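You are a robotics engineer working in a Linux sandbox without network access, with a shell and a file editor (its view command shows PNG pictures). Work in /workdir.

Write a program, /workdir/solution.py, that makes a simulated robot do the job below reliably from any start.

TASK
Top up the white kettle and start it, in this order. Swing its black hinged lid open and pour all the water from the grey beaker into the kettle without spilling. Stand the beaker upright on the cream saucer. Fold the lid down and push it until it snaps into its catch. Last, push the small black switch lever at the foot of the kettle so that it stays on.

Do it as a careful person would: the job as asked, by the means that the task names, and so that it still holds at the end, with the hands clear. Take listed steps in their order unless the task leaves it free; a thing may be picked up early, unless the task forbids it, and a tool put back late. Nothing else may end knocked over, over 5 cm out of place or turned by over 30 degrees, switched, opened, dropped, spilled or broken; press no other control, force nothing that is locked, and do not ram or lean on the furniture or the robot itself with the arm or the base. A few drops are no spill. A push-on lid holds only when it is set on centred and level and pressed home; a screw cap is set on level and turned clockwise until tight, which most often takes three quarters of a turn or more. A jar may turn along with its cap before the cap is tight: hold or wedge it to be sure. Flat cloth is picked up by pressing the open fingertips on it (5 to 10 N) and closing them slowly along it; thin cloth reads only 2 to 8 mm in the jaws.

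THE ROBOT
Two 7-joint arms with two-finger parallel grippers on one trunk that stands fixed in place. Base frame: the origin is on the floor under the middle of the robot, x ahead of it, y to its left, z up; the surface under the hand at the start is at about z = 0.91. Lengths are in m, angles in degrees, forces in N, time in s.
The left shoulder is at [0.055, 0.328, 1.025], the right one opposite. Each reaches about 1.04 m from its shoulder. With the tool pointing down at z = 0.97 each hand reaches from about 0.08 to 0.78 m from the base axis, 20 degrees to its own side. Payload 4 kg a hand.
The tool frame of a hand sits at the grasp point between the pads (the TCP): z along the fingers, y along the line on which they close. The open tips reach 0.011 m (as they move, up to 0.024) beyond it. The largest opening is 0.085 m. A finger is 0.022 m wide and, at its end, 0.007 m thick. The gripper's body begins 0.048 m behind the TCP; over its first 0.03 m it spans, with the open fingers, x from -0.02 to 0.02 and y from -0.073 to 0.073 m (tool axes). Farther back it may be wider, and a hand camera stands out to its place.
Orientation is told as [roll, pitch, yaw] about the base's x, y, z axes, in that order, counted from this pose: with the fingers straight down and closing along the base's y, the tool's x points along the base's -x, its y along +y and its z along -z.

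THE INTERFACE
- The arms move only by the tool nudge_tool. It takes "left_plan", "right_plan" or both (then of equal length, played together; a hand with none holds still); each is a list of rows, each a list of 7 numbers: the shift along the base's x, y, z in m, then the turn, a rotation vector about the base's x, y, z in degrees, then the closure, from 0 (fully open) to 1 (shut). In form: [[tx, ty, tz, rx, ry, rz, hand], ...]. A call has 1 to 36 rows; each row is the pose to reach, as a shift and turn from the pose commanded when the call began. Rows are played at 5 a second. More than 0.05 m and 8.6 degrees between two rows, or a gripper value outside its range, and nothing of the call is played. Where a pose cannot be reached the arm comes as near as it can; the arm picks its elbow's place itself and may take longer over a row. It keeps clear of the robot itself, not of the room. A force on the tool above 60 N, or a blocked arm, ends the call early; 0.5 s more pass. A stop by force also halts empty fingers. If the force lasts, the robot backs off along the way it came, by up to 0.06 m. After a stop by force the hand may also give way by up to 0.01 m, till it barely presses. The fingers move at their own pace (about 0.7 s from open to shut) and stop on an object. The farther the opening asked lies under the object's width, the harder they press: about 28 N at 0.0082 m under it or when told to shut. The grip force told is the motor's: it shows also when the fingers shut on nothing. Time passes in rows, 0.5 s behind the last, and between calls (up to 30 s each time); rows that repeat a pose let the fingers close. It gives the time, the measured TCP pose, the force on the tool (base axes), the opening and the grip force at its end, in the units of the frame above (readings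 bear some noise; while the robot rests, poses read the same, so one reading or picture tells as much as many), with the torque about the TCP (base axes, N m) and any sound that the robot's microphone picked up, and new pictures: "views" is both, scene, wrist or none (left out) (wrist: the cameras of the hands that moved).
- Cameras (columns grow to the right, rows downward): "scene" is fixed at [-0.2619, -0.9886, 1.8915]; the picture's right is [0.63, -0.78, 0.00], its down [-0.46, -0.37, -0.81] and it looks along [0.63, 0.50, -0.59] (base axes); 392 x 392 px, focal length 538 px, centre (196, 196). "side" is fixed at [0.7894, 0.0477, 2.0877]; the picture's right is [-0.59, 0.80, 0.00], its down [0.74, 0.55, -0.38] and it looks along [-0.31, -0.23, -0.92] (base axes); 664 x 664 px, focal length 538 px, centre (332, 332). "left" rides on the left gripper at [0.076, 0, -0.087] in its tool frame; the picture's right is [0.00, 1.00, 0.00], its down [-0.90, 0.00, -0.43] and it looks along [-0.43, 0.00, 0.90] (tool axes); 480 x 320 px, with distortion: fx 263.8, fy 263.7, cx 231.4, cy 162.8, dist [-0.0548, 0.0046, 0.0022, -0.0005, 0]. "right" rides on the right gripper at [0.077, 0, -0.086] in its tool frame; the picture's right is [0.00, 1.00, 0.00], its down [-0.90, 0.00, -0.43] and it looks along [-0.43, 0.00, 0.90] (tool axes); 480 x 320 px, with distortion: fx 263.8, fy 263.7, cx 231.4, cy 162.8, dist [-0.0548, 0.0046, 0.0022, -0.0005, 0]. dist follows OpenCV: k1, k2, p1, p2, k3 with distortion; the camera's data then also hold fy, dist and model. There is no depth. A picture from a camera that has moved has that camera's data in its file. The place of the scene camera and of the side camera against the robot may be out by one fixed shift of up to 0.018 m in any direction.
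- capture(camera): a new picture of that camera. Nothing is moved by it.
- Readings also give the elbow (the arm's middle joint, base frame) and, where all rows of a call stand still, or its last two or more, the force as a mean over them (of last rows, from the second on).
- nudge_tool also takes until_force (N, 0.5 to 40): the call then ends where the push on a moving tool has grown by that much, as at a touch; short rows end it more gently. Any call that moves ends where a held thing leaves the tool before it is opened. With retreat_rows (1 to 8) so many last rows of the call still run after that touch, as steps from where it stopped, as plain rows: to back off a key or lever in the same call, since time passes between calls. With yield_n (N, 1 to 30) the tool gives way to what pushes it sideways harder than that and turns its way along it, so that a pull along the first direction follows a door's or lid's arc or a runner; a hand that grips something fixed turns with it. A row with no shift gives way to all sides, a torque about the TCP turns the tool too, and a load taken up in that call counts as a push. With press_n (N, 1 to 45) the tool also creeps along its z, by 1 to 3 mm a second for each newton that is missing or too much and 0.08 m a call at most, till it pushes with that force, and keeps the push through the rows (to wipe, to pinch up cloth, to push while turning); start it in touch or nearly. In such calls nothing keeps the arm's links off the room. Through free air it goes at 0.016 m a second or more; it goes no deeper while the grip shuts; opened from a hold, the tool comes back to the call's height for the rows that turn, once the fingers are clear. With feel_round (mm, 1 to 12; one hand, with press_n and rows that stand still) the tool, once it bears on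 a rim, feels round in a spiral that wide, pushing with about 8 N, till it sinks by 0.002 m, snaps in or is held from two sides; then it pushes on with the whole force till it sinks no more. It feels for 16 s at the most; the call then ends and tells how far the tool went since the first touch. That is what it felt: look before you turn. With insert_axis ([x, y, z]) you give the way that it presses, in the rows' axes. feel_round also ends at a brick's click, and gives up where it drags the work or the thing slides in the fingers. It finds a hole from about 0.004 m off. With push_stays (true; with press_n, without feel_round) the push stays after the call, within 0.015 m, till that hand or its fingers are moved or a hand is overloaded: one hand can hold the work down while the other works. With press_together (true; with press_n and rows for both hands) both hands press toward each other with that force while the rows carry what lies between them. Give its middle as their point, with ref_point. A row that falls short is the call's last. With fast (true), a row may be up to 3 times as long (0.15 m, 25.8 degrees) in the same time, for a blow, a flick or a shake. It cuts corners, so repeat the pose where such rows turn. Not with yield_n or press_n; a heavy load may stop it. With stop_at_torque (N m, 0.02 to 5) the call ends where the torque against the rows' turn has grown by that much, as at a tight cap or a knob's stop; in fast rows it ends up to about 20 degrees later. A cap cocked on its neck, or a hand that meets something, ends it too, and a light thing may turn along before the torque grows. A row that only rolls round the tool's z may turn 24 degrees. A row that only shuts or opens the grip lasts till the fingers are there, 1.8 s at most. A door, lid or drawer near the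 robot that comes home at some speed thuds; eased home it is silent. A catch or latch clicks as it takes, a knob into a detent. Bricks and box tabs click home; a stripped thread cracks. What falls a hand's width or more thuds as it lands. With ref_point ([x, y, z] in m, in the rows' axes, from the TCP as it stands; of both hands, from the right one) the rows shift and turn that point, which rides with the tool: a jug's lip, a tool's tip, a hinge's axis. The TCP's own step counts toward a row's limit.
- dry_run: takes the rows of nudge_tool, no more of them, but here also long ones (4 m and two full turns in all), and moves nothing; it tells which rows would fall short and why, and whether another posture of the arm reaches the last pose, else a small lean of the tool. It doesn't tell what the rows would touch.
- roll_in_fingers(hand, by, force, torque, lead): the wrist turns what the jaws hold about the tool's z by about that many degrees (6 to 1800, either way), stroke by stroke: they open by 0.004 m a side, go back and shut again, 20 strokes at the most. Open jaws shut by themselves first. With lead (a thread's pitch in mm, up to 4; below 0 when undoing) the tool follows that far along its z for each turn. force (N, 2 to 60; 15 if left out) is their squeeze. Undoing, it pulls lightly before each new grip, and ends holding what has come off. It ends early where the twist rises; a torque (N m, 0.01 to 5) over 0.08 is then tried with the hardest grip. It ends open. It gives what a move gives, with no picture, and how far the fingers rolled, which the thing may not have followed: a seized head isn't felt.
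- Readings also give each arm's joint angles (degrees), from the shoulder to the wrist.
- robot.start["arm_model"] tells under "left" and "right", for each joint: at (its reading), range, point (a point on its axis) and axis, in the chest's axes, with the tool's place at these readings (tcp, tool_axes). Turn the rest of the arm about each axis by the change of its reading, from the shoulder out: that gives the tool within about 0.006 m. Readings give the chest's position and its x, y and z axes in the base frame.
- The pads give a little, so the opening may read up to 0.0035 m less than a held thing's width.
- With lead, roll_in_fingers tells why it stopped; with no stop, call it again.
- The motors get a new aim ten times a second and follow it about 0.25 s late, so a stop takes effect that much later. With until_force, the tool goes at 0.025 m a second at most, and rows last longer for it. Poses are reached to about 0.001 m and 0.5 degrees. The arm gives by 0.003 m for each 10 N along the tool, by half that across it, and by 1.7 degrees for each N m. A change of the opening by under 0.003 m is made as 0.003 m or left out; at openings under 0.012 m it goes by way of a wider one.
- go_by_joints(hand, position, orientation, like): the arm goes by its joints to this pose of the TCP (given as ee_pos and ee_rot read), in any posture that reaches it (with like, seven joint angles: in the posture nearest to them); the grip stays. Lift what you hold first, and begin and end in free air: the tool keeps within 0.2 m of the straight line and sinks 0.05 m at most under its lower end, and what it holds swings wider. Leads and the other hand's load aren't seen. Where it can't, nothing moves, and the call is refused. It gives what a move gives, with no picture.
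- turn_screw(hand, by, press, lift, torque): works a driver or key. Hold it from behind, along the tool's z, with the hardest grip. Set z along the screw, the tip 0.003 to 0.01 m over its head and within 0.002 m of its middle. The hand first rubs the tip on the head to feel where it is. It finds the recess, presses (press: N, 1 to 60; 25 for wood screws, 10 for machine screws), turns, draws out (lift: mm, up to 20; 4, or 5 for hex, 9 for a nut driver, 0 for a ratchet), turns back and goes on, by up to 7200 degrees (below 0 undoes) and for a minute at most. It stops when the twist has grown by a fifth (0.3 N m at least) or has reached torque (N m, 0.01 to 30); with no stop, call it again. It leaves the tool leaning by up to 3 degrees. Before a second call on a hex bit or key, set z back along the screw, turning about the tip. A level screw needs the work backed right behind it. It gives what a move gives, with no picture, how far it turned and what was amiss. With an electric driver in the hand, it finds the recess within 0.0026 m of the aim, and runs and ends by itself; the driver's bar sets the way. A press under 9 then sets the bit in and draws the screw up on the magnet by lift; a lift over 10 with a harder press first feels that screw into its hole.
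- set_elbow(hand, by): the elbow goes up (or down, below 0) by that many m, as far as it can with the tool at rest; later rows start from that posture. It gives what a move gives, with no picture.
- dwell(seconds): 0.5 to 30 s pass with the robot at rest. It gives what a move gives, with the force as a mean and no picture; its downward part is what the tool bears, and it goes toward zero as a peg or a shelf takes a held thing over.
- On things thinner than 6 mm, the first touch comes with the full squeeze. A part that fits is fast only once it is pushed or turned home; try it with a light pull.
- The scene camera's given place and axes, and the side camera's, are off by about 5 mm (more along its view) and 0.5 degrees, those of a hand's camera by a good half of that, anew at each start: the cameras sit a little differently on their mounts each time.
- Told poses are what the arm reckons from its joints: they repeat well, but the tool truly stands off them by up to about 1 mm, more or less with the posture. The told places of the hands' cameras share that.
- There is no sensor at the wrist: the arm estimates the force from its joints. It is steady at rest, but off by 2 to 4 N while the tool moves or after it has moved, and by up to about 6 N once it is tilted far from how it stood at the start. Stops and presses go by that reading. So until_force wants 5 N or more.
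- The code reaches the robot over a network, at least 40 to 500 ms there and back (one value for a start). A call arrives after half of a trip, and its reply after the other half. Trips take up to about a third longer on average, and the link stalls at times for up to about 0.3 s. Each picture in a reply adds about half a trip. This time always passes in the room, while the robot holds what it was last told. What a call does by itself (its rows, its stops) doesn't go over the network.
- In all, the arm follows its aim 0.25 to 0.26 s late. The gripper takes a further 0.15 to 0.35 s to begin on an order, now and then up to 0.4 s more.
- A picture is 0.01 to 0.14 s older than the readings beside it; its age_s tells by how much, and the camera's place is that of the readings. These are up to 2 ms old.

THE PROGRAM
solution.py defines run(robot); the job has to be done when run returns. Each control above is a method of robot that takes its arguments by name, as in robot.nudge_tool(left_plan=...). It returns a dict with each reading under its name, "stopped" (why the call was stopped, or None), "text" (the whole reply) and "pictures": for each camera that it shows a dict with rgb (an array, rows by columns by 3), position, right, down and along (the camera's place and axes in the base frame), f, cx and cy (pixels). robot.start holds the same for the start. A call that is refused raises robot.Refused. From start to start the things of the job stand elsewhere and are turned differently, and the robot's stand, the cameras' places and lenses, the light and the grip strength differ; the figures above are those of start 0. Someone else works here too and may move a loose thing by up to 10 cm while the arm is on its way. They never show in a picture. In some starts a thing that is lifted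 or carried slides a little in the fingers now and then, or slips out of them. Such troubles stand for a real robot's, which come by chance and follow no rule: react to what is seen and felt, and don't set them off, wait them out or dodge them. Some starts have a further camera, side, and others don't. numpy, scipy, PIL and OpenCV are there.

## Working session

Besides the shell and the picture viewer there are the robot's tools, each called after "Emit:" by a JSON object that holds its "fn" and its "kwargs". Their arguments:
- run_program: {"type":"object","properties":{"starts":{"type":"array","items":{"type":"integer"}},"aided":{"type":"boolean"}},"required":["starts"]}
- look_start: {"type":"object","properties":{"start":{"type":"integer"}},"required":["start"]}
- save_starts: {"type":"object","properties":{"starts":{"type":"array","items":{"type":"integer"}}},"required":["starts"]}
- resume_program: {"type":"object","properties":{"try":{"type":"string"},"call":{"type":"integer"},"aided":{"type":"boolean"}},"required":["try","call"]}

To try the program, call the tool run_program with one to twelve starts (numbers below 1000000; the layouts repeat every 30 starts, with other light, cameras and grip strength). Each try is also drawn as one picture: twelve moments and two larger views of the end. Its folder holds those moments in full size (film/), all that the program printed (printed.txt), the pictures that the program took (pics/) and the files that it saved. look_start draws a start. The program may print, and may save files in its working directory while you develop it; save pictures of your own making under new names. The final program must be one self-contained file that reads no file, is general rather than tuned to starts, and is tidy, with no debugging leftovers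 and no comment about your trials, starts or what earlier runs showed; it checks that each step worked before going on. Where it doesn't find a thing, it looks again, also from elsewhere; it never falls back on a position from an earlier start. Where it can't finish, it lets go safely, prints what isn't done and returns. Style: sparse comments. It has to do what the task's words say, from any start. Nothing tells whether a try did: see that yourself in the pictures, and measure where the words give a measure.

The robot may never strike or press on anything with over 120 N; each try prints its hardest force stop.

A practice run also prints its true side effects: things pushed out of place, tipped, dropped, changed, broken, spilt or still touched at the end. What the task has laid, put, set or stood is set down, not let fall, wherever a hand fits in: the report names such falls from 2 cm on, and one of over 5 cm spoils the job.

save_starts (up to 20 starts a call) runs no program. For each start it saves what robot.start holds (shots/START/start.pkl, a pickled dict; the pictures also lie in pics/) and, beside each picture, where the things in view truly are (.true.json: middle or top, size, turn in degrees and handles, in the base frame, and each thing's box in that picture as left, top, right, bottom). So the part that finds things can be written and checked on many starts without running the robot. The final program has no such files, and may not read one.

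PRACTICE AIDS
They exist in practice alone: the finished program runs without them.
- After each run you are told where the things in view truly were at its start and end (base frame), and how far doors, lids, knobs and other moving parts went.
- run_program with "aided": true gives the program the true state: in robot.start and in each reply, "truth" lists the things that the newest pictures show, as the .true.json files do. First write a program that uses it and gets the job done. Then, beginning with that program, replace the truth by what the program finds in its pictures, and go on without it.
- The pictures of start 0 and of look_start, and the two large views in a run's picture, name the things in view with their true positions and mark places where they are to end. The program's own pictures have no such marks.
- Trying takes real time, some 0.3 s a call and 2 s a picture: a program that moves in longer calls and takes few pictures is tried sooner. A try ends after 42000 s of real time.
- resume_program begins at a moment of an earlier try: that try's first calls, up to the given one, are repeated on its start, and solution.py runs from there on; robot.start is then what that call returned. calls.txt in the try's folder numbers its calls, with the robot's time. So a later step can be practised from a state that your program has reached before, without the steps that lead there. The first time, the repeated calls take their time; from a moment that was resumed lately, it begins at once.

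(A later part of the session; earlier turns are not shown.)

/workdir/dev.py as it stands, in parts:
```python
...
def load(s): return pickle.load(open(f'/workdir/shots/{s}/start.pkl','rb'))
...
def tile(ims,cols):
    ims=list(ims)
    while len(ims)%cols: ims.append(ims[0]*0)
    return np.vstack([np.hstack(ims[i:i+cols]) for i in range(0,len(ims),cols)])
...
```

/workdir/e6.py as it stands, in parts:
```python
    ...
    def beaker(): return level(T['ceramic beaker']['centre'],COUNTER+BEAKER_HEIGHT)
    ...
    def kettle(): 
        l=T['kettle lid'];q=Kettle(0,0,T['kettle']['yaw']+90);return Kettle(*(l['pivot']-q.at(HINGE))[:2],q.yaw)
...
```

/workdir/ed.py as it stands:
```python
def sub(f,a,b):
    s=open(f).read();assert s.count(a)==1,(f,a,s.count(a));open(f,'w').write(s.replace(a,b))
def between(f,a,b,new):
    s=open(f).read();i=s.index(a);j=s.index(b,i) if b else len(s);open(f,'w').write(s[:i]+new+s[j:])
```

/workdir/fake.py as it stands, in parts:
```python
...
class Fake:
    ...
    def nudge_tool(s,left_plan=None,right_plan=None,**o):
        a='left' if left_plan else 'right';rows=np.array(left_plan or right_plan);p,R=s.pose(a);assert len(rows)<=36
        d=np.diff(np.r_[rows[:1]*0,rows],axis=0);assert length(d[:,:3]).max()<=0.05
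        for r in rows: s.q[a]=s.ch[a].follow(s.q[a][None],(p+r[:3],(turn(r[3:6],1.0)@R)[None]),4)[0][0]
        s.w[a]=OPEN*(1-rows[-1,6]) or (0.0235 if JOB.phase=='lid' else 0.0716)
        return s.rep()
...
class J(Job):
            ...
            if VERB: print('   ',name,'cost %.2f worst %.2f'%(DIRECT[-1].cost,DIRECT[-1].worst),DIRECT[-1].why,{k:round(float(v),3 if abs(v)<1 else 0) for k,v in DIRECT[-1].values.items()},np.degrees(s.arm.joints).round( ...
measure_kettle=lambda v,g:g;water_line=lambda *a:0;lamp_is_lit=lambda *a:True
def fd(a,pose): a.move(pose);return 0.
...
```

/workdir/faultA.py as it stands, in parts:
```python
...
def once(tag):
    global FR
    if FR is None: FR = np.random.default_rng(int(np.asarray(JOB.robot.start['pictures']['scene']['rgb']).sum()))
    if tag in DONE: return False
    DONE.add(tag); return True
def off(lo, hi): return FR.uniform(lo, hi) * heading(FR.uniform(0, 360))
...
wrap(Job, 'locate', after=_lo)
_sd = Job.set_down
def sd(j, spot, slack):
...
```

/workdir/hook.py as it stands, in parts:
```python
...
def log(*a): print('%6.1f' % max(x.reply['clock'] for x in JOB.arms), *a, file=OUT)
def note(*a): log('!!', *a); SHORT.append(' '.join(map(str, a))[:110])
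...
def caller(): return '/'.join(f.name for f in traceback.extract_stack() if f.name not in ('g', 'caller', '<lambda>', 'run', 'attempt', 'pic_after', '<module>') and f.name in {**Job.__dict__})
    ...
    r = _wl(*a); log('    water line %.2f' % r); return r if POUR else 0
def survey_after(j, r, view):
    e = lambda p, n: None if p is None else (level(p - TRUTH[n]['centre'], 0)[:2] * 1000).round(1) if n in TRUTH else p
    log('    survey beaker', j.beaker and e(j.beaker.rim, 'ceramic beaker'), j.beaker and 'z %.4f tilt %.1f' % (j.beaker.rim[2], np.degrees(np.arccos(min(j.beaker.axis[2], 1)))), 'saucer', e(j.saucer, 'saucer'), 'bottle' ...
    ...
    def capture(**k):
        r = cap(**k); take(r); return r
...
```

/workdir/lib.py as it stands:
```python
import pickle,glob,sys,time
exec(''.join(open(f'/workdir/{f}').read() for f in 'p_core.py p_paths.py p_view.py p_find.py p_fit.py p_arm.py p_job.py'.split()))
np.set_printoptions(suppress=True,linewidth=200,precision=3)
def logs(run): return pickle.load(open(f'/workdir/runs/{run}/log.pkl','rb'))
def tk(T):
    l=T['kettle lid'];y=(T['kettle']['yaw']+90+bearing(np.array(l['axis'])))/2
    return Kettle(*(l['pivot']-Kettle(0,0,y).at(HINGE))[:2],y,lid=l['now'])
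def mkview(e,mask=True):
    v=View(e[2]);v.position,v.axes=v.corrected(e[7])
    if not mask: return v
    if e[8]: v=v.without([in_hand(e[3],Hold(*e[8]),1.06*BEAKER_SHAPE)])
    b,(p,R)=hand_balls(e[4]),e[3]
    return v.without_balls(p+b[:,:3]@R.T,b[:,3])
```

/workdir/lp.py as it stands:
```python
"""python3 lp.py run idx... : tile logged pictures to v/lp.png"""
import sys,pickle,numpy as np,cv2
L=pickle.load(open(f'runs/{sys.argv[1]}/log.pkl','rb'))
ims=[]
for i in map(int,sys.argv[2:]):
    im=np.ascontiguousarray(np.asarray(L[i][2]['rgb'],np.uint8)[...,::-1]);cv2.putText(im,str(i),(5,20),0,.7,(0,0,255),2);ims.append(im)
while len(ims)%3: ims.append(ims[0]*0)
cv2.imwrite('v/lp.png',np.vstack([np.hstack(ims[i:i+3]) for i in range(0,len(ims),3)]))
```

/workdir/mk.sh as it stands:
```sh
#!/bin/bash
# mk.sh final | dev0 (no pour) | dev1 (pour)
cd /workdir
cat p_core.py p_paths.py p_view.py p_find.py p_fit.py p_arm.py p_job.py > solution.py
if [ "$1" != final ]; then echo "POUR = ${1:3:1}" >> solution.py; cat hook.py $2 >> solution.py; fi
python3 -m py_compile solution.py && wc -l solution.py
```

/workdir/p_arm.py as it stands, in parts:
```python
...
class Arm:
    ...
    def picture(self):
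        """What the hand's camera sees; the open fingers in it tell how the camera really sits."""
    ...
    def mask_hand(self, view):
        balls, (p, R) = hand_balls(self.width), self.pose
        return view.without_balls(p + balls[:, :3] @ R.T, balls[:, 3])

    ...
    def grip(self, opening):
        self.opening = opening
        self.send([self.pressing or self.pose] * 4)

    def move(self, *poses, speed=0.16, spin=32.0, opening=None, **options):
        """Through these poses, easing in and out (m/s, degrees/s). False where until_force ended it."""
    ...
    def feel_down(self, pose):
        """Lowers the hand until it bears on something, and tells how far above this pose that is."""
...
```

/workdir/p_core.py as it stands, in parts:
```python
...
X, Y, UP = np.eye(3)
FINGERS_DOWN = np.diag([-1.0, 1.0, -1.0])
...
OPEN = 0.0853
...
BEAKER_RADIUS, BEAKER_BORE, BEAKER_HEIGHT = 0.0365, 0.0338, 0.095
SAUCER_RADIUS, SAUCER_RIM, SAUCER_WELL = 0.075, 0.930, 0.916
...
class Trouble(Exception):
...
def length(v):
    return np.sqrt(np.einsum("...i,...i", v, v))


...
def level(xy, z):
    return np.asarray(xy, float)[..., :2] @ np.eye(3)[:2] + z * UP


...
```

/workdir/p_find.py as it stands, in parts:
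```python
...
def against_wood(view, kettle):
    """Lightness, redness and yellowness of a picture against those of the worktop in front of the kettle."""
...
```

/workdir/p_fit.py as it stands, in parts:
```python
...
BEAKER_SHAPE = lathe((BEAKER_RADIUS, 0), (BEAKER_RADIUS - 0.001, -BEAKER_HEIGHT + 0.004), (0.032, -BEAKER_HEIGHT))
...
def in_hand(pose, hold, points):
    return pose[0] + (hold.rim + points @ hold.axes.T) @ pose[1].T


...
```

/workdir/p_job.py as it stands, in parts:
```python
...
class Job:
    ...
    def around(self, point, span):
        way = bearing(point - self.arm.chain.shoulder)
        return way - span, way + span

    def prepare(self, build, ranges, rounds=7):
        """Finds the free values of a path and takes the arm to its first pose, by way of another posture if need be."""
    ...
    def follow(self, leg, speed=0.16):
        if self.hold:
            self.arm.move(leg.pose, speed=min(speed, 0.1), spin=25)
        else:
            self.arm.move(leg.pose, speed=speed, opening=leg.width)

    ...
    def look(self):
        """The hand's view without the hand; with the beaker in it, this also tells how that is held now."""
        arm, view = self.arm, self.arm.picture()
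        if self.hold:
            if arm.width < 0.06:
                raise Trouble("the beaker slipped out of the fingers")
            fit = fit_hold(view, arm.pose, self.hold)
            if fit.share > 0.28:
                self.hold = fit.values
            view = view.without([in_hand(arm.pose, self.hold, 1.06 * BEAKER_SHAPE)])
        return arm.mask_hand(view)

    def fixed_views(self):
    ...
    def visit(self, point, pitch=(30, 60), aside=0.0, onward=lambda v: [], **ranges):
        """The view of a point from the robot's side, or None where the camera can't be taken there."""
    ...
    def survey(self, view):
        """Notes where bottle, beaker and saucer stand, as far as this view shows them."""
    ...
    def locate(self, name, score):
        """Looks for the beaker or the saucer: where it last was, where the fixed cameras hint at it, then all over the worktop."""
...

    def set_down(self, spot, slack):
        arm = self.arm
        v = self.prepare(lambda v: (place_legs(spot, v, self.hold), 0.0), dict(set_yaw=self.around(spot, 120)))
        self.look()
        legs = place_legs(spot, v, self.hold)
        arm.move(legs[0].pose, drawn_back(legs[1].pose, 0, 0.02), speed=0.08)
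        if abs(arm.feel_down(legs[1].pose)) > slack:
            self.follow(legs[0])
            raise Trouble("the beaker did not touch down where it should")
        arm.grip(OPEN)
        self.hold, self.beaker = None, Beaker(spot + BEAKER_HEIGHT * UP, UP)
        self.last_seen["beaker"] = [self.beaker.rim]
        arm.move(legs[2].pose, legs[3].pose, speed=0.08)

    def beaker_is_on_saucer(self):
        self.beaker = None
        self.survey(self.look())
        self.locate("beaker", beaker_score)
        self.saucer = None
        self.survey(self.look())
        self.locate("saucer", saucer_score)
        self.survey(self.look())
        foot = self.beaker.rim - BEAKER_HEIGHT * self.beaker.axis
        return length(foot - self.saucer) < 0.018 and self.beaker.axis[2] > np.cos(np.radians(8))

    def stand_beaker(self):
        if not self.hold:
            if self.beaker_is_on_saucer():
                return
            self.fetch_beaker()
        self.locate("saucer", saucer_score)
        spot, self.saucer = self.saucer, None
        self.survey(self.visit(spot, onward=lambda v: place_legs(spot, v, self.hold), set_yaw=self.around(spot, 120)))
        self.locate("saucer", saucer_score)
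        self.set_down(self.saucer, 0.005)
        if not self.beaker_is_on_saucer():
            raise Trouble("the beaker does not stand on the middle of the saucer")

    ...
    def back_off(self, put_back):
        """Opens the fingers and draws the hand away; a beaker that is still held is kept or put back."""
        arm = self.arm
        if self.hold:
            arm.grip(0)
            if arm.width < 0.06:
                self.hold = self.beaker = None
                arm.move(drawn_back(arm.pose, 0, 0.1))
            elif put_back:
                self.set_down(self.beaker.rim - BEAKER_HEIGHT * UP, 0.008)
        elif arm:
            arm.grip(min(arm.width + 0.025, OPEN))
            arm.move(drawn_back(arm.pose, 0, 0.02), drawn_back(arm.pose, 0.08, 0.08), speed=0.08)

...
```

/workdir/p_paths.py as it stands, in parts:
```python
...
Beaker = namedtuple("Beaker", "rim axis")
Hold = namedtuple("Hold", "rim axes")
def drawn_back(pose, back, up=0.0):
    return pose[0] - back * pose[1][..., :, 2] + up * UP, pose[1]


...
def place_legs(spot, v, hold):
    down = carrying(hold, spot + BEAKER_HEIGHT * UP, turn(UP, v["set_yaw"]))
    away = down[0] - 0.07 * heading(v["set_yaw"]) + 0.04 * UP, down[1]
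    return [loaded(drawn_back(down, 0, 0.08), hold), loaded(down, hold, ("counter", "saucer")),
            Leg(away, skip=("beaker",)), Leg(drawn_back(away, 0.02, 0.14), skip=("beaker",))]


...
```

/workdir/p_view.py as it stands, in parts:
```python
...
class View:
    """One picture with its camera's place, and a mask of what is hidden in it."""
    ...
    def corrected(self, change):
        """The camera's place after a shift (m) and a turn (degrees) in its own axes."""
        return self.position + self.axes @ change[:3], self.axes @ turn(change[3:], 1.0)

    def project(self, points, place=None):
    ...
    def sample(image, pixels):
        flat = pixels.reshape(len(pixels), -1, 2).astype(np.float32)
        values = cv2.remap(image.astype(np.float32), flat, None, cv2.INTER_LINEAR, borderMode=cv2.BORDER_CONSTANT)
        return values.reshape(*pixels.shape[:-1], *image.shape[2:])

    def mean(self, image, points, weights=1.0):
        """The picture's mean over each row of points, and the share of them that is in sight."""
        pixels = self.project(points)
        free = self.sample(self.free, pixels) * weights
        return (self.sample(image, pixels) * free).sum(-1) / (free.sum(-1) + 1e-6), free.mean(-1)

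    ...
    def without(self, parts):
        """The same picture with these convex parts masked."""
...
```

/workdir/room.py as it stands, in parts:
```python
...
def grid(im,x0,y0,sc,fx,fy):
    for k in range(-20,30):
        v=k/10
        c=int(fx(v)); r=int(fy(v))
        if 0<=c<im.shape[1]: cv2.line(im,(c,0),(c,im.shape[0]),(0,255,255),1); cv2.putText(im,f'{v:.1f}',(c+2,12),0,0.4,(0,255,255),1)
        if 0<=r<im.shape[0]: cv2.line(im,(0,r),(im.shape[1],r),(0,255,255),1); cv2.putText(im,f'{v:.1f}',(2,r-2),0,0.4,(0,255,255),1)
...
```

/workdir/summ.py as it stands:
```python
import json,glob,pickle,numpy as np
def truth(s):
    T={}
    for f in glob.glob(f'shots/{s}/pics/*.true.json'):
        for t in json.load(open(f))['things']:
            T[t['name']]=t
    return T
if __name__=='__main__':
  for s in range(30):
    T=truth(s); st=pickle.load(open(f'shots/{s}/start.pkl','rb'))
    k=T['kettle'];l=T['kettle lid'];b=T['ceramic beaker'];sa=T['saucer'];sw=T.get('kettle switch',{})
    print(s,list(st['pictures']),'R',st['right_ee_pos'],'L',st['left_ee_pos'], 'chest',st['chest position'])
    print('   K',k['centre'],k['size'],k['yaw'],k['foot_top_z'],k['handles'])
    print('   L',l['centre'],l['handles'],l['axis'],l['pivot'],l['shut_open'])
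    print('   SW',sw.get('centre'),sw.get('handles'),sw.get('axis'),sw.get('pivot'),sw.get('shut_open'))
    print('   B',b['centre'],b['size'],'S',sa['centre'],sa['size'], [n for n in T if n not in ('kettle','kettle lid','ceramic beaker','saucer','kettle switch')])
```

```bash
cd /workdir && grep -n -A22 "INJECT saucer" runs/022_start38/out.txt | cut -c1-210; ls runs/022_start38/film | head -20; python3 - <<'E'
import pickle
L=pickle.load(open('/workdir/runs/022_start38/log.pkl','rb'))
print([(i,e[0]) for i,e in enumerate(L) if 'stand' in e[0]][:5])
E
```

```text
131: 237.1 !! INJECT saucer [-71.  40.   0.]
132- 237.1 == set_down
133- 237.1     plan direct cost 0.11 worst 0.72 reach {'set_yaw': -16.0} [  -7   -1  -62  126 -121  -49   76]
134- 241.3   pic 24 stand_beaker/set_down/look
135- 241.3     hold share 0.37 rim [25.2 -0.1 -4.6] tilt 0.2 err [0.6 0.6 0.2] true tilt 1
136- 247.7     send {'until_force': 7} p [ 0.571 -0.158  0.984] F [ 2.1 -4.   5.4] w 0.0708 stopped in row 15 (right hand): the force on the tool changed by as much as was asked; the commanded pose now lies on 
137- 247.7     touch at -1.3 mm
138- 254.0     send {} p [ 0.486 -0.134  1.17 ] F [ 0.4 -3.4  6.2] w 0.0851 heard: thud, thud, thud
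139- 254.0   pic 25 stand_beaker/beaker_is_on_saucer/look
140- 254.0     survey beaker None None saucer [ 0.6 -0.4] bottle [ 0.048 -0.22 ]
141- 254.0 == visit
142- 254.0     plan direct cost 0.07 worst 0.96 reach {'yaw': -7.0, 'pitch': 33.0, 'distance': 0.355} [ 17  15 -56 117 -91 -87  54]
143- 256.8   pic 26 stand_beaker/beaker_is_on_saucer/locate/visit/look
144- 256.8     survey beaker None None saucer [ 1.3 -0.1] bottle [ 0.048 -0.22 ]
145- 256.8 == visit
146- 256.8     plan direct cost 0.01 worst 0.96 reach {'yaw': -12.0, 'pitch': 44.0, 'distance': 0.385} [   6   -5  -58  125 -115  -56   71]
147- 260.4   pic 27 stand_beaker/beaker_is_on_saucer/locate/visit/look
148- 260.4     survey beaker None None saucer [ 0.6 -1.2] bottle [ 0.048 -0.22 ]
149- 260.4 == visit
150- 260.4     plan direct cost 0.02 worst 0.97 joint range {'yaw': 15.0, 'pitch': 42.0, 'distance': 0.359} [  16  -16    8  115 -154  -39  147]
151- 264.4   pic 28 stand_beaker/beaker_is_on_saucer/locate/visit/look
152- 264.4     survey beaker None None saucer [ 1.4 -0.1] bottle [ 0.048 -0.22 ]
153- 264.4 == visit
00_0s.png
01_28s.png
02_59s.png
03_83s.png
04_118s.png
05_162s.png
06_199s.png
07_250s.png
08_305s.png
09_367s.png
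10_428s.png
11_501s.png
[(23, 'stand_beaker/visit/look'), (24, 'stand_beaker/set_down/look'), (25, 'stand_beaker/beaker_is_on_saucer/look'), (26, 'stand_beaker/beaker_is_on_saucer/locate/visit/look'), (27, 'stand_beaker/beaker_is_on_saucer/locate/visit/look')]
```

```bash
cd /workdir && grep -n " 24[01]\.[0-9] s" runs/022_start38/calls.txt; python3 lp.py 022_start38 23 24 25
```

```text
84:84 241.3 s nudge_tool
85:85 241.5 s capture
```

View /workdir/v/lp.png

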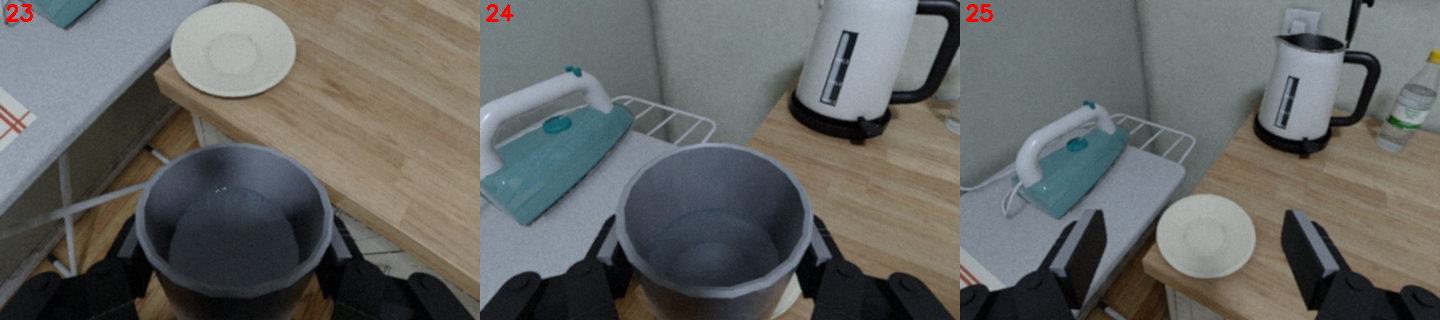

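```bash
cd /workdir && grep -n "set_down" -A4 runs/019_start34/out.txt | head -8 | cut -c1-150; grep " 148\.[0-9] s" runs/019_start34/calls.txt; cat > solution.py <<'E'
import numpy as np, pickle
def run(robot):
    L = []; here = np.zeros(3)
    offs = [(0, 0, 0), (0, 0, -0.055)] + [(r * np.cos(a), r * np.sin(a), -0.055) for r in (0.04, 0.075) for a in np.radians(np.arange(0, 360, 60))]
    for o in np.array(offs, float):
        r = robot.nudge_tool(right_plan=[[*((o - here) * s).tolist(), 0, 0, 0, 1.0] for s in np.r_[np.linspace(0.1, 1, 8), 1]]); here = o
        L.append((o, r['right_ee_pos'], r['right_ee_rot'], robot.capture(camera='right')['pictures']['right']))
    pickle.dump(L, open('off.pkl', 'wb'))
E
```

```text
101: 145.0 == set_down
102- 145.0     plan direct cost 0.10 worst 0.76 joint range {'set_yaw': -72.0} [-106  -57  -68   79  144  -93  136]
103: 148.2   pic 14 stand_beaker/set_down/look
104- 148.2     hold share 0.46 rim [24.1 -0.2 -7.5] tilt 0.6 err [-0.1  0.4 -0.6] true tilt 0
105- 154.0     send {'until_force': 7} p [ 0.561 -0.224  0.986] F [ 1.1  1.3 -2.2] w 0.0708 stopped in row 15 (right hand): the force on the tool chan
106- 154.0     touch at 0.4 mm
107- 159.9   pic 15 stand_beaker/beaker_is_on_saucer/look
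53 148.2 s nudge_tool
54 148.3 s capture
```

Emit:
{"fn": "resume_program", "kwargs": {"try": "019_start34", "call": 54}}

```text
start 34: the program ran to its end; ended at 175 s after 28 calls; force stops 0; side effects: pot is still touched; picture: runs/023_start34/film.png
truly, at the start (base frame, m): kettle lid middle [0.796, -0.492, 1.125], turned to -0.0 degrees (shut 0.0, open 82.0); ceramic beaker middle [0.412, -0.439, 0.958], turned -115.0 degrees; kettle middle [0.775, -0.512, 1.024], turned -135.0 degrees; saucer middle [0.561, -0.228, 0.92], turned -15.0 degrees; kettle switch middle [0.69, -0.46, 0.948], turned to 0.0 degrees (shut 0.0, open 14.0); handkerchief middle [0.349, 0.467, 0.88], its own corners [[0.355, 0.331, 0.88], [0.483, 0.468, 0.88], [0.345, 0.596, 0.881], [0.218, 0.459, 0.881]], 100% lying open; linen napkin middle [0.548, 0.265, 0.88], its own corners [[0.548, 0.067, 0.88], [0.746, 0.265, 0.88], [0.548, 0.463, 0.88], [0.35, 0.265, 0.88]], 100% lying open; ironing board middle [0.562, 0.251, 0.439], turned 135.0 degrees; top drawer middle [0.589, -0.423, 0.78], slid to 0.0 (shut 0.0, open 0.475)
truly, at the end (base frame, m): kettle lid middle [0.763, -0.528, 1.182], turned to 81.9 degrees (shut 0.0, open 82.0); ceramic beaker middle [0.6, -0.293, 0.989], turned -97.0 degrees; kettle middle [0.777, -0.512, 1.024], turned -133.0 degrees; saucer middle [0.561, -0.228, 0.92], turned -15.0 degrees; kettle switch middle [0.69, -0.464, 0.948], turned to 0.0 degrees (shut 0.0, open 14.0); top drawer middle [0.589, -0.423, 0.78], slid to 0.0 (shut 0.0, open 0.475); handkerchief middle [0.349, 0.467, 0.88], its own corners [[0.355, 0.331, 0.88], [0.483, 0.468, 0.88], [0.345, 0.596, 0.881], [0.218, 0.459, 0.881]], 100% lying open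; kettle base middle [0.798, -0.489, 0.921], turned -135.0 degrees; linen napkin middle [0.548, 0.265, 0.88], its own corners [[0.548, 0.067, 0.88], [0.746, 0.265, 0.88], [0.548, 0.463, 0.88], [0.35, 0.265, 0.88]], 100% lying open; iron heat dial middle [0.82, -0.007, 0.958], turned to 0.0 degrees (shut 0.0, open 270.0); iron middle [0.831, -0.017, 0.955], turned 135.0 degrees; ironing board middle [0.562, 0.251, 0.439], turned 135.0 degrees; second drawer middle [0.589, -0.423, 0.637], slid to 0.0 (shut 0.0, open 0.475); water bottle middle [0.686, -0.686, 1.016], turned -135.0 degrees; lid middle [0.686, -0.686, 1.12], turned -135.0 degrees; kettle cord middle [0.929, -0.557, 0.961]
truly, parts that move: kettle lid turns from 0 (shut) to 82 (open) degrees: -0 at the start, -0 to 81.9 on the way, 81.9 at the end; kettle switch turns from 0 (shut) to 14 (open) degrees: 0 at the start, 0 to 0 on the way, 0 at the end; top drawer slides from 0 (shut) to 475 (open) mm: 0 at the start, 0 to 0 on the way, 0 at the end; iron heat dial turns from 0 (shut) to 270 (open) degrees: 0 at the start, 0 to 0 on the way, 0 at the end; second drawer slides from 0 (shut) to 475 (open) mm: 0 at the start, 0 to 0 on the way, 0 at the end
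```

```bash
cd /workdir && python3 - <<'E'
import pickle,cv2,numpy as np,glob
from dev import tile
L=pickle.load(open(sorted(glob.glob('runs/*_start34/off.pkl'))[-1],'rb'))
ims=[]
for o,p,r,pic in L:
    im=np.asarray(pic['rgb'],np.uint8)[160:,:,::-1].copy();cv2.putText(im,str((o*1000).round()),(5,20),0,.6,(0,0,255),2);ims.append(im)
cv2.imwrite('v/lp.png',tile(ims,3))
E
```

```text
(no output)
```

View /workdir/v/lp.png

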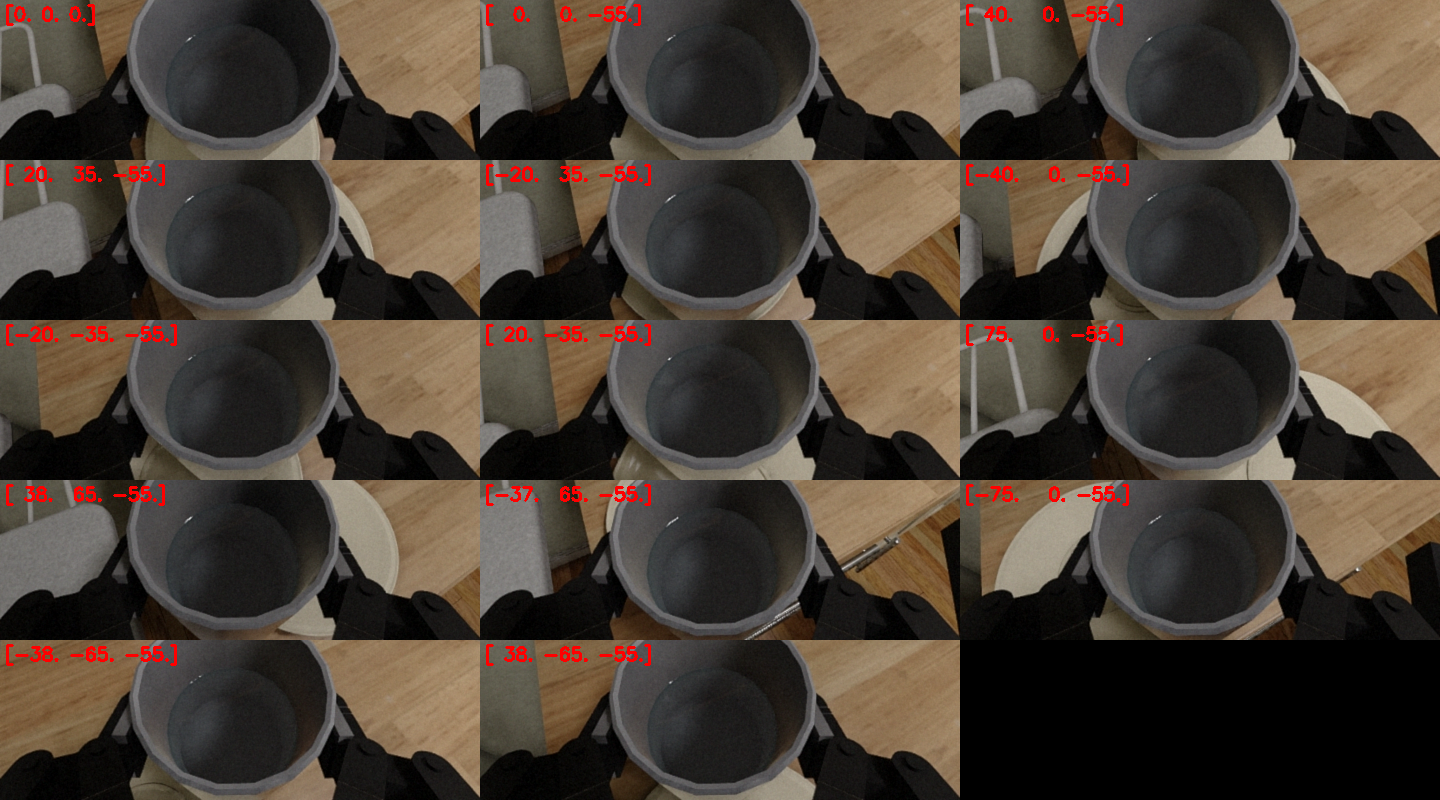

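```bash
cd /workdir && cat >> p_fit.py <<'E'


def saucer_is_under(view, kettle, spot):
    """No worktop shows where the saucer should be, in the gaps between the held beaker and the black fingers."""
    light, red, _ = against_wood(view, kettle)
    pixels = view.project(level(grid(spot, 0.066, 0.002), SAUCER_RIM - 0.005))
    pixels = pixels[view.sample(view.free * (light > 0.25), pixels) > 0.99]
    return (view.sample(red, pixels) > -0.05).sum() <= 0.1 * len(pixels)
E
cat > t22.py <<'E'
from lib import *
def stat(view,kettle,spot):
    light, red, _ = against_wood(view, kettle)
    pixels = view.project(level(grid(spot, 0.066, 0.002), SAUCER_RIM - 0.005))
    pixels = pixels[view.sample(view.free * (light > 0.25), pixels) > 0.99]
    r=view.sample(red,pixels) if len(pixels) else np.zeros(1)
    return len(pixels),np.percentile(r,[10,50,90]),round(float((r>-.05).mean()),2),np.median(view.sample(light,pixels)).round(2) if len(pixels) else 0
for r in sorted(glob.glob('runs/01[679]_*'))+['runs/022_start38']:
    for e in logs(r[5:]):
        if e[0].endswith('set_down/look'):
            v=mkview(e,False).without([in_hand(e[3],Hold(*e[8]),1.06*BEAKER_SHAPE)]);s=in_hand(e[3],Hold(*e[8]),0*UP);print(r,*stat(v,tk(e[5]),s))
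e=logs('019_start34')[14];e15=logs('019_start34')[14]
H=Hold(*e[8])
for o,p,r,pic in pickle.load(open('runs/023_start34/off.pkl','rb')):
    pose=np.array(p),Rotation.from_euler('xyz',r,degrees=True).as_matrix()@FINGERS_DOWN
    v=View(pic);v.position,v.axes=v.corrected(e[7]);v=v.without([in_hand(pose,H,1.06*BEAKER_SHAPE)]);print(o,*stat(v,tk(e[5]),in_hand(pose,H,0*UP)))
E
python3 t22.py
```

```text
runs/016_start0 106 [-0.112 -0.1   -0.08 ] 0.0 0.97
runs/016_start17 13 [-0.124 -0.122 -0.107] 0.0 1.34
runs/016_start2 0 [0. 0. 0.] 1.0 0
runs/017_start12 2 [-0.11  -0.092 -0.074] 0.0 0.98
runs/017_start20 45 [-0.145 -0.139 -0.094] 0.0 1.34
runs/017_start26 10 [-0.128 -0.123 -0.1  ] 0.0 1.21
runs/017_start9 21 [-0.086 -0.062 -0.054] 0.05 1.07
runs/019_start31 53 [-0.141 -0.132 -0.092] 0.0 1.38
runs/019_start33 57 [-0.13  -0.125 -0.11 ] 0.0 1.31
runs/019_start34 109 [-0.153 -0.122 -0.104] 0.0 0.81
runs/019_start35 18 [-0.108 -0.083 -0.068] 0.0 1.51
runs/019_start36 19 [-0.077 -0.072 -0.02 ] 0.37 1.6
runs/019_start37 22 [-0.123 -0.121 -0.09 ] 0.0 1.28
runs/019_start42 2 [0.011 0.028 0.045] 1.0 7.64
runs/019_start50 125 [-0.167 -0.158 -0.116] 0.0 1.57
runs/022_start38 1 [-0.027 -0.027 -0.027] 1.0 0.93
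runs/022_start38 11 [-0.018  0.092  0.155] 0.91 0.57
[0. 0. 0.] 96 [-0.155 -0.142 -0.111] 0.0 1.26
[ 0.     0.    -0.055] 154 [-0.158 -0.144 -0.091] 0.0 0.98
[ 0.04   0.    -0.055] 140 [-0.158 -0.149  0.226] 0.41 1.35
[ 0.02   0.035 -0.055] 110 [-0.157 -0.149  0.178] 0.26 1.29
[-0.02   0.035 -0.055] 156 [-0.103 -0.057  0.119] 0.29 0.74
[-0.04   0.    -0.055] 159 [-0.125 -0.069 -0.05 ] 0.11 0.99
[-0.02  -0.035 -0.055] 156 [-0.136 -0.085 -0.028] 0.36 0.9
[ 0.02  -0.035 -0.055] 155 [-0.156 -0.143 -0.096] 0.0 1.01
[ 0.075  0.    -0.055] 79 [-0.156 -0.149 -0.144] 0.0 1.34
[ 0.038  0.065 -0.055] 81 [-0.159 -0.15  -0.043] 0.11 1.31
[-0.037  0.065 -0.055] 150 [0.075 0.214 0.318] 0.97 0.35
[-0.075  0.    -0.055] 136 [-0.134 -0.093  0.182] 0.16 0.83
[-0.038 -0.065 -0.055] 160 [-0.125 -0.06  -0.037] 0.4 0.87
[ 0.038 -0.065 -0.055] 139 [-0.154 -0.114  0.163] 0.46 0.89
```

```bash
cd /workdir && cat > e14.py <<'E'
from ed import *
between('p_job.py','    def set_down(self','    def beaker_is_on_saucer','''    def hover(self, spot):
        """Takes the beaker to just over a spot, and gives the path that stands it there."""
        v = self.prepare(lambda v: (place_legs(spot, v, self.hold), 0.0), dict(set_yaw=self.around(spot, 120)))
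        self.look()
        legs = place_legs(spot, v, self.hold)
        self.arm.move(legs[0].pose, drawn_back(legs[1].pose, 0, 0.025), speed=0.08)
        return legs

    def set_down(self, legs, slack):
        arm = self.arm
        if abs(arm.feel_down(legs[1].pose)) > slack:
            self.follow(legs[0])
            raise Trouble("the beaker did not touch down where it should")
        arm.grip(OPEN)
        self.hold, self.beaker = None, Beaker(in_hand(legs[1].pose, self.hold, 0 * UP), UP)
        self.last_seen["beaker"] = [self.beaker.rim]
        arm.move(legs[2].pose, legs[3].pose, speed=0.08)

''')
between('p_job.py','''        spot, self.saucer = self.saucer, None
        self.survey(self.visit(spot, onward''','        if not self.beaker_is_on_saucer():\n            raise','''        for second_look in (False, True):
            spot, self.saucer = self.saucer, None
            self.survey(self.visit(spot, onward=lambda v: place_legs(spot, v, self.hold), set_yaw=self.around(spot, 120)))
            self.locate("saucer", saucer_score)
            legs = self.hover(self.saucer)
            if second_look or saucer_is_under(self.mask_beaker(self.arm.picture()), self.kettle, self.saucer):
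                break
            self.follow(legs[0])
        self.set_down(legs, 0.005)
''')
sub('p_job.py','self.set_down(self.beaker.rim - BEAKER_HEIGHT * UP, 0.008)','self.set_down(self.hover(self.beaker.rim - BEAKER_HEIGHT * UP), 0.008)')
sub('p_job.py','''            view = view.without([in_hand(arm.pose, self.hold, 1.06 * BEAKER_SHAPE)])
        return arm.mask_hand(view)
''','''            view = self.mask_beaker(view)
        return arm.mask_hand(view)

    def mask_beaker(self, view):
        return view.without([in_hand(self.arm.pose, self.hold, 1.06 * BEAKER_SHAPE)])
''')
sub('p_fit.py','''    return (view.sample(red, pixels) > -0.05).sum() <= 0.1 * len(pixels)''','''    return len(pixels) < 10 or np.mean(view.sample(red, pixels) > -0.05) < 0.08''')
sub('fake.py','''measure_kettle=lambda''','''saucer_is_under=lambda *a:True;Arm.picture=lambda a:None;J.mask_beaker=lambda *a:None
measure_kettle=lambda''')
sub('hook.py','''def survey_after(''','''_su = saucer_is_under
def saucer_is_under(*a):
    r = _su(*a); (log if r else note)('saucer under', r); return r
def survey_after(''')
between('faultA.py','_sd = Job.set_down','','''_hv = Job.hover
def hv(j, spot):
    if 'stand_beaker' in caller() and once('saucer'):
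        while True:
            d = off(0.04, 0.1); l = (spot + d - j.kettle.origin) @ j.kettle.axes
            if l[0] > -0.36 and -0.27 < l[1] < 0.05 and length(l[:2]) > 0.19: break
        spot = j.saucer = spot + d; j.last_seen['saucer'] = [spot]; note('INJECT saucer', (d * 1000).round())
    return _hv(j, spot)
Job.hover = hv
''')
E
python3 e14.py; export OMP_NUM_THREADS=1 OPENBLAS_NUM_THREADS=1; python3 fake.py 1 4; ./mk.sh dev0 faultA.py
```

```text
4 OK t46 rep 5 pry_l:0.66(42) fetch:0.68 pour:0.70 switc:0.57
1592 solution.py
```

Emit:
{"fn": "run_program", "kwargs": {"starts": [40,41,47], "aided": true}}

```text
start 40: the program ran to its end; ended at 291 s after 63 calls; force stops 0; side effects: none; picture: runs/024_start40/film.png
truly, at the start (base frame, m): kettle lid middle [0.76, -0.527, 1.125], turned to -0.0 degrees (shut 0.0, open 82.0); ceramic beaker middle [0.566, -0.629, 0.958], turned 146.0 degrees; kettle middle [0.74, -0.547, 1.024], turned -135.0 degrees; saucer middle [0.595, -0.306, 0.92], turned 131.0 degrees; kettle switch middle [0.655, -0.496, 0.948], turned to 0.0 degrees (shut 0.0, open 14.0); handkerchief middle [0.314, 0.431, 0.88], its own corners [[0.32, 0.295, 0.88], [0.447, 0.433, 0.88], [0.31, 0.561, 0.881], [0.183, 0.424, 0.881]], 100% lying open; linen napkin middle [0.513, 0.23, 0.88], its own corners [[0.513, 0.032, 0.88], [0.711, 0.23, 0.88], [0.513, 0.428, 0.88], [0.315, 0.23, 0.88]], 100% lying open; ironing board middle [0.527, 0.216, 0.439], turned 135.0 degrees; top drawer middle [0.554, -0.459, 0.78], slid to 0.0 (shut 0.0, open 0.475); iron plug middle [0.805, 0.239, 1.08], turned -45.0 degrees
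truly, at the end (base frame, m): kettle lid middle [0.727, -0.563, 1.182], turned to 81.7 degrees (shut 0.0, open 82.0); ceramic beaker middle [0.566, -0.629, 0.958], turned 146.0 degrees; kettle middle [0.741, -0.547, 1.024], turned -134.0 degrees; saucer middle [0.595, -0.306, 0.92], turned 131.0 degrees; kettle switch middle [0.655, -0.497, 0.948], turned to 0.0 degrees (shut 0.0, open 14.0); handkerchief middle [0.314, 0.431, 0.88], its own corners [[0.32, 0.295, 0.88], [0.447, 0.433, 0.88], [0.31, 0.561, 0.881], [0.183, 0.424, 0.881]], 100% lying open; tea box middle [0.655, -0.652, 1.473], turned -138.0 degrees; linen napkin middle [0.513, 0.23, 0.88], its own corners [[0.513, 0.032, 0.88], [0.711, 0.23, 0.88], [0.513, 0.428, 0.88], [0.315, 0.23, 0.88]], 100% lying open; tea box middle [0.756, -0.552, 1.473], turned -135.0 degrees; tea box middle [0.555, -0.752, 1.473], turned -136.0 degrees; lid middle [0.651, -0.721, 1.12], turned -135.0 degrees; ironing board middle [0.527, 0.216, 0.439], turned 135.0 degrees; tea box middle [0.855, -0.452, 1.473], turned -134.0 degrees; iron plug middle [0.805, 0.239, 1.08], turned -45.0 degrees
truly, parts that move: kettle lid turns from 0 (shut) to 82 (open) degrees: -0 at the start, -0 to 81.7 on the way, 81.7 at the end; kettle switch turns from 0 (shut) to 14 (open) degrees: 0 at the start, 0 to 0 on the way, 0 at the end; top drawer slides from 0 (shut) to 475 (open) mm: 0 at the start, 0 to 0 on the way, 0 at the end
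Stopped: no clear path (handle). Not done: pour the water, stand the beaker on the saucer, shut the lid, switch the kettle on.
clock | 291.0 | real 498 | INJECT kettle open_lid [ -5. -93.   0.] | TROUBLE the kettle or its lid is not where it should be @ open_lid/pry_lid/approach/check_kettle | reach far as the arm can: row 9 (row 9: joint 4 at its end (1 is at the shoulder); short by 0.014 m and 0.0 de | TROUBLE the arm fell short @ back_off | INJECT beaker [75. 12.  0.] | TROUBLE no clear path (handle) @ pour/fetch_beaker/prepare | TROUBLE no clear path (handle) @ pour/fetch_beaker/prepare | TROUBLE no clear path (handle) @ pour/fetch_beaker/prepare | TROUBLE no clear path (handle) @ pour/fetch_beaker/prepare | TROUBLE no clear path (handle) @ pour/fetch_beaker/prepare | TROUBLE no clear path (handle) @ pour/fetch_beaker/prepare

start 41: the program ran to its end; ended at 375 s after 134 calls; force stops 0; side effects: none; picture: runs/024_start41/film.png
truly, at the start (base frame, m): kettle lid middle [0.831, -0.527, 1.125], turned to -0.0 degrees (shut 0.0, open 82.0); ceramic beaker middle [0.419, -0.455, 0.958], turned -137.0 degrees; kettle middle [0.811, -0.547, 1.024], turned -135.0 degrees; saucer middle [0.655, -0.32, 0.92], turned 92.0 degrees; kettle switch middle [0.725, -0.496, 0.948], turned to 0.0 degrees (shut 0.0, open 14.0); handkerchief middle [0.385, 0.431, 0.88], its own corners [[0.391, 0.295, 0.88], [0.518, 0.433, 0.88], [0.38, 0.561, 0.881], [0.254, 0.424, 0.881]], 100% lying open; linen napkin middle [0.583, 0.23, 0.88], its own corners [[0.583, 0.032, 0.88], [0.781, 0.23, 0.88], [0.583, 0.428, 0.88], [0.385, 0.23, 0.88]], 100% lying open; ironing board middle [0.598, 0.216, 0.439], turned 135.0 degrees; top drawer middle [0.624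, -0.459, 0.78], slid to 0.0 (shut 0.0, open 0.475)
truly, at the end (base frame, m): kettle lid middle [0.833, -0.525, 1.125], turned to -0.0 degrees (shut 0.0, open 82.0); ceramic beaker middle [0.658, -0.32, 0.964], turned -100.0 degrees; kettle middle [0.813, -0.545, 1.024], turned -133.0 degrees; saucer middle [0.655, -0.32, 0.92], turned 91.0 degrees; kettle switch middle [0.727, -0.496, 0.939], turned to 14.0 degrees (shut 0.0, open 14.0); handkerchief middle [0.385, 0.431, 0.88], its own corners [[0.391, 0.295, 0.88], [0.518, 0.433, 0.88], [0.38, 0.561, 0.881], [0.254, 0.424, 0.881]], 100% lying open; lid middle [0.721, -0.721, 1.12], turned -135.0 degrees; linen napkin middle [0.583, 0.23, 0.88], its own corners [[0.583, 0.032, 0.88], [0.781, 0.23, 0.88], [0.583, 0.428, 0.88], [0.385, 0.23, 0.88]], 100% lying open; water bottle middle [0.721, -0.721, 1.016], turned -135.0 degrees; tea box middle [0.726, -0.652, 1.473], turned -138.0 degrees; tea box middle [0.827, -0.552, 1.473], turned -135.0 degrees; kettle base middle [0.833, -0.525, 0.921], turned -135.0 degrees; tea box middle [0.626, -0.752, 1.473], turned -136.0 degrees; ironing board middle [0.598, 0.216, 0.439], turned 135.0 degrees; tea box middle [0.926, -0.452, 1.473], turned -134.0 degrees; top drawer middle [0.624, -0.459, 0.78], slid to 0.0 (shut 0.0, open 0.475)
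truly, parts that move: kettle lid turns from 0 (shut) to 82 (open) degrees: -0 at the start, -0 to 81.9 on the way, -0 at the end; kettle switch turns from 0 (shut) to 14 (open) degrees: 0 at the start, 0 to 14 on the way, 14 at the end; top drawer slides from 0 (shut) to 475 (open) mm: 0 at the start, 0 to 0 on the way, 0 at the end; second drawer slides from 0 (shut) to 475 (open) mm: 0 at the start, 0 to 0 on the way, 0 at the end; iron heat dial turns from 0 (shut) to 270 (open) degrees: 0 at the start, 0 to 0 on the way, 0 at the end; tap spout turns from 0 (shut) to 60 (open) degrees: 0 at the start, 0 to 0 on the way, 0 at the end
Done: the kettle is topped up, shut and on, and the beaker stands on the saucer.
clock | 374.7 | real 644 | INJECT beaker [ 35. -75.   0.] | TROUBLE the beaker is not where it was @ pour/fetch_beaker | INJECT kettle pour [-32.   5.   0.] | TROUBLE the kettle or its lid is not where it should be @ pour/approach/check_kettle | INJECT saucer [-52.  44.   0.] | saucer under False | INJECT kettle shut_lid [-79. -48.   0.] | TROUBLE the kettle or its lid is not where it should be @ shut_lid/swing_lid/approach/check_kettle

start 47: the program ran to its end; ended at 258 s after 117 calls; force stops 0; side effects: none; picture: runs/024_start47/film.png
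truly, at the start (base frame, m): kettle lid middle [0.96, 0.265, 1.125], turned to -0.0 degrees (shut 0.0, open 82.0); ceramic beaker middle [0.776, 0.032, 0.958], turned -161.0 degrees; kettle middle [0.96, 0.237, 1.024], turned -90.0 degrees; saucer middle [0.635, 0.232, 0.92], turned -110.0 degrees; kettle switch middle [0.863, 0.213, 0.948], turned to 0.0 degrees (shut 0.0, open 14.0); linen napkin middle [0.25, 0.625, 0.88], its own corners [[0.39, 0.485, 0.88], [0.39, 0.765, 0.88], [0.11, 0.765, 0.88], [0.11, 0.485, 0.88]], 100% lying open; iron heat dial middle [0.635, 0.625, 0.958], turned to 0.0 degrees (shut 0.0, open 270.0); ironing board middle [0.27, 0.625, 0.439], turned 180.0 degrees
truly, at the end (base frame, m): kettle lid middle [0.96, 0.267, 1.125], turned to -0.0 degrees (shut 0.0, open 82.0); ceramic beaker middle [0.635, 0.232, 0.964], turned 126.0 degrees; kettle middle [0.96, 0.239, 1.024], turned -88.0 degrees; saucer middle [0.635, 0.232, 0.92], turned -110.0 degrees; kettle switch middle [0.866, 0.213, 0.939], turned to 14.0 degrees (shut 0.0, open 14.0); lid middle [1.02, 0.05, 1.12], turned -90.0 degrees; water bottle middle [1.02, 0.05, 1.016], turned -90.0 degrees; tea box middle [0.974, 0.102, 1.473], turned -93.0 degrees; kettle base middle [0.96, 0.268, 0.921], turned -90.0 degrees; tea box middle [0.974, 0.244, 1.473], turned -90.0 degrees; tea box middle [0.974, -0.04, 1.473], turned -91.0 degrees; top drawer middle [0.766, 0.167, 0.78], slid to 0.0 (shut 0.0, open 0.475); tea box middle [0.975, 0.385, 1.473], turned -89.0 degrees; kettle cord middle [1.101, 0.313, 0.961]
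truly, parts that move: kettle lid turns from 0 (shut) to 82 (open) degrees: -0 at the start, -0 to 82 on the way, -0 at the end; kettle switch turns from 0 (shut) to 14 (open) degrees: 0 at the start, 0 to 14 on the way, 14 at the end; iron heat dial turns from 0 (shut) to 270 (open) degrees: 0 at the start, 0 to 0 on the way, 0 at the end; top drawer slides from 0 (shut) to 475 (open) mm: 0 at the start, 0 to 0 on the way, 0 at the end; tap spout turns from 0 (shut) to 60 (open) degrees: 0 at the start, 0 to 0 on the way, 0 at the end; second drawer slides from 0 (shut) to 475 (open) mm: 0 at the start, 0 to 0 on the way, 0 at the end
Done: the kettle is topped up, shut and on, and the beaker stands on the saucer.
clock | 257.8 | real 442 | INJECT kettle open_lid [61. 22.  0.] | TROUBLE the kettle or its lid is not where it should be @ open_lid/pry_lid/approach/check_kettle | reach f reach, approached as far as the arm can: row 1 (row 1: the arm is stretched; short by 0.0 m and 3.0 de | INJECT beaker [69. -9.  0.] | TROUBLE the beaker is not where it was @ pour/fetch_beaker | INJECT saucer [-17. -70.   0.] | saucer under False | INJECT kettle switch_on [ 74. -58.   0.] | TROUBLE the kettle or its lid is not where it should be @ switch_on/approach/check_kettle | reach far as the arm can: row 8 (row 8: joint 4 at its end (1 is at the shoulder); short by 0.016 m and 0.0 de | TROUBLE the arm fell short @ back_off
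```

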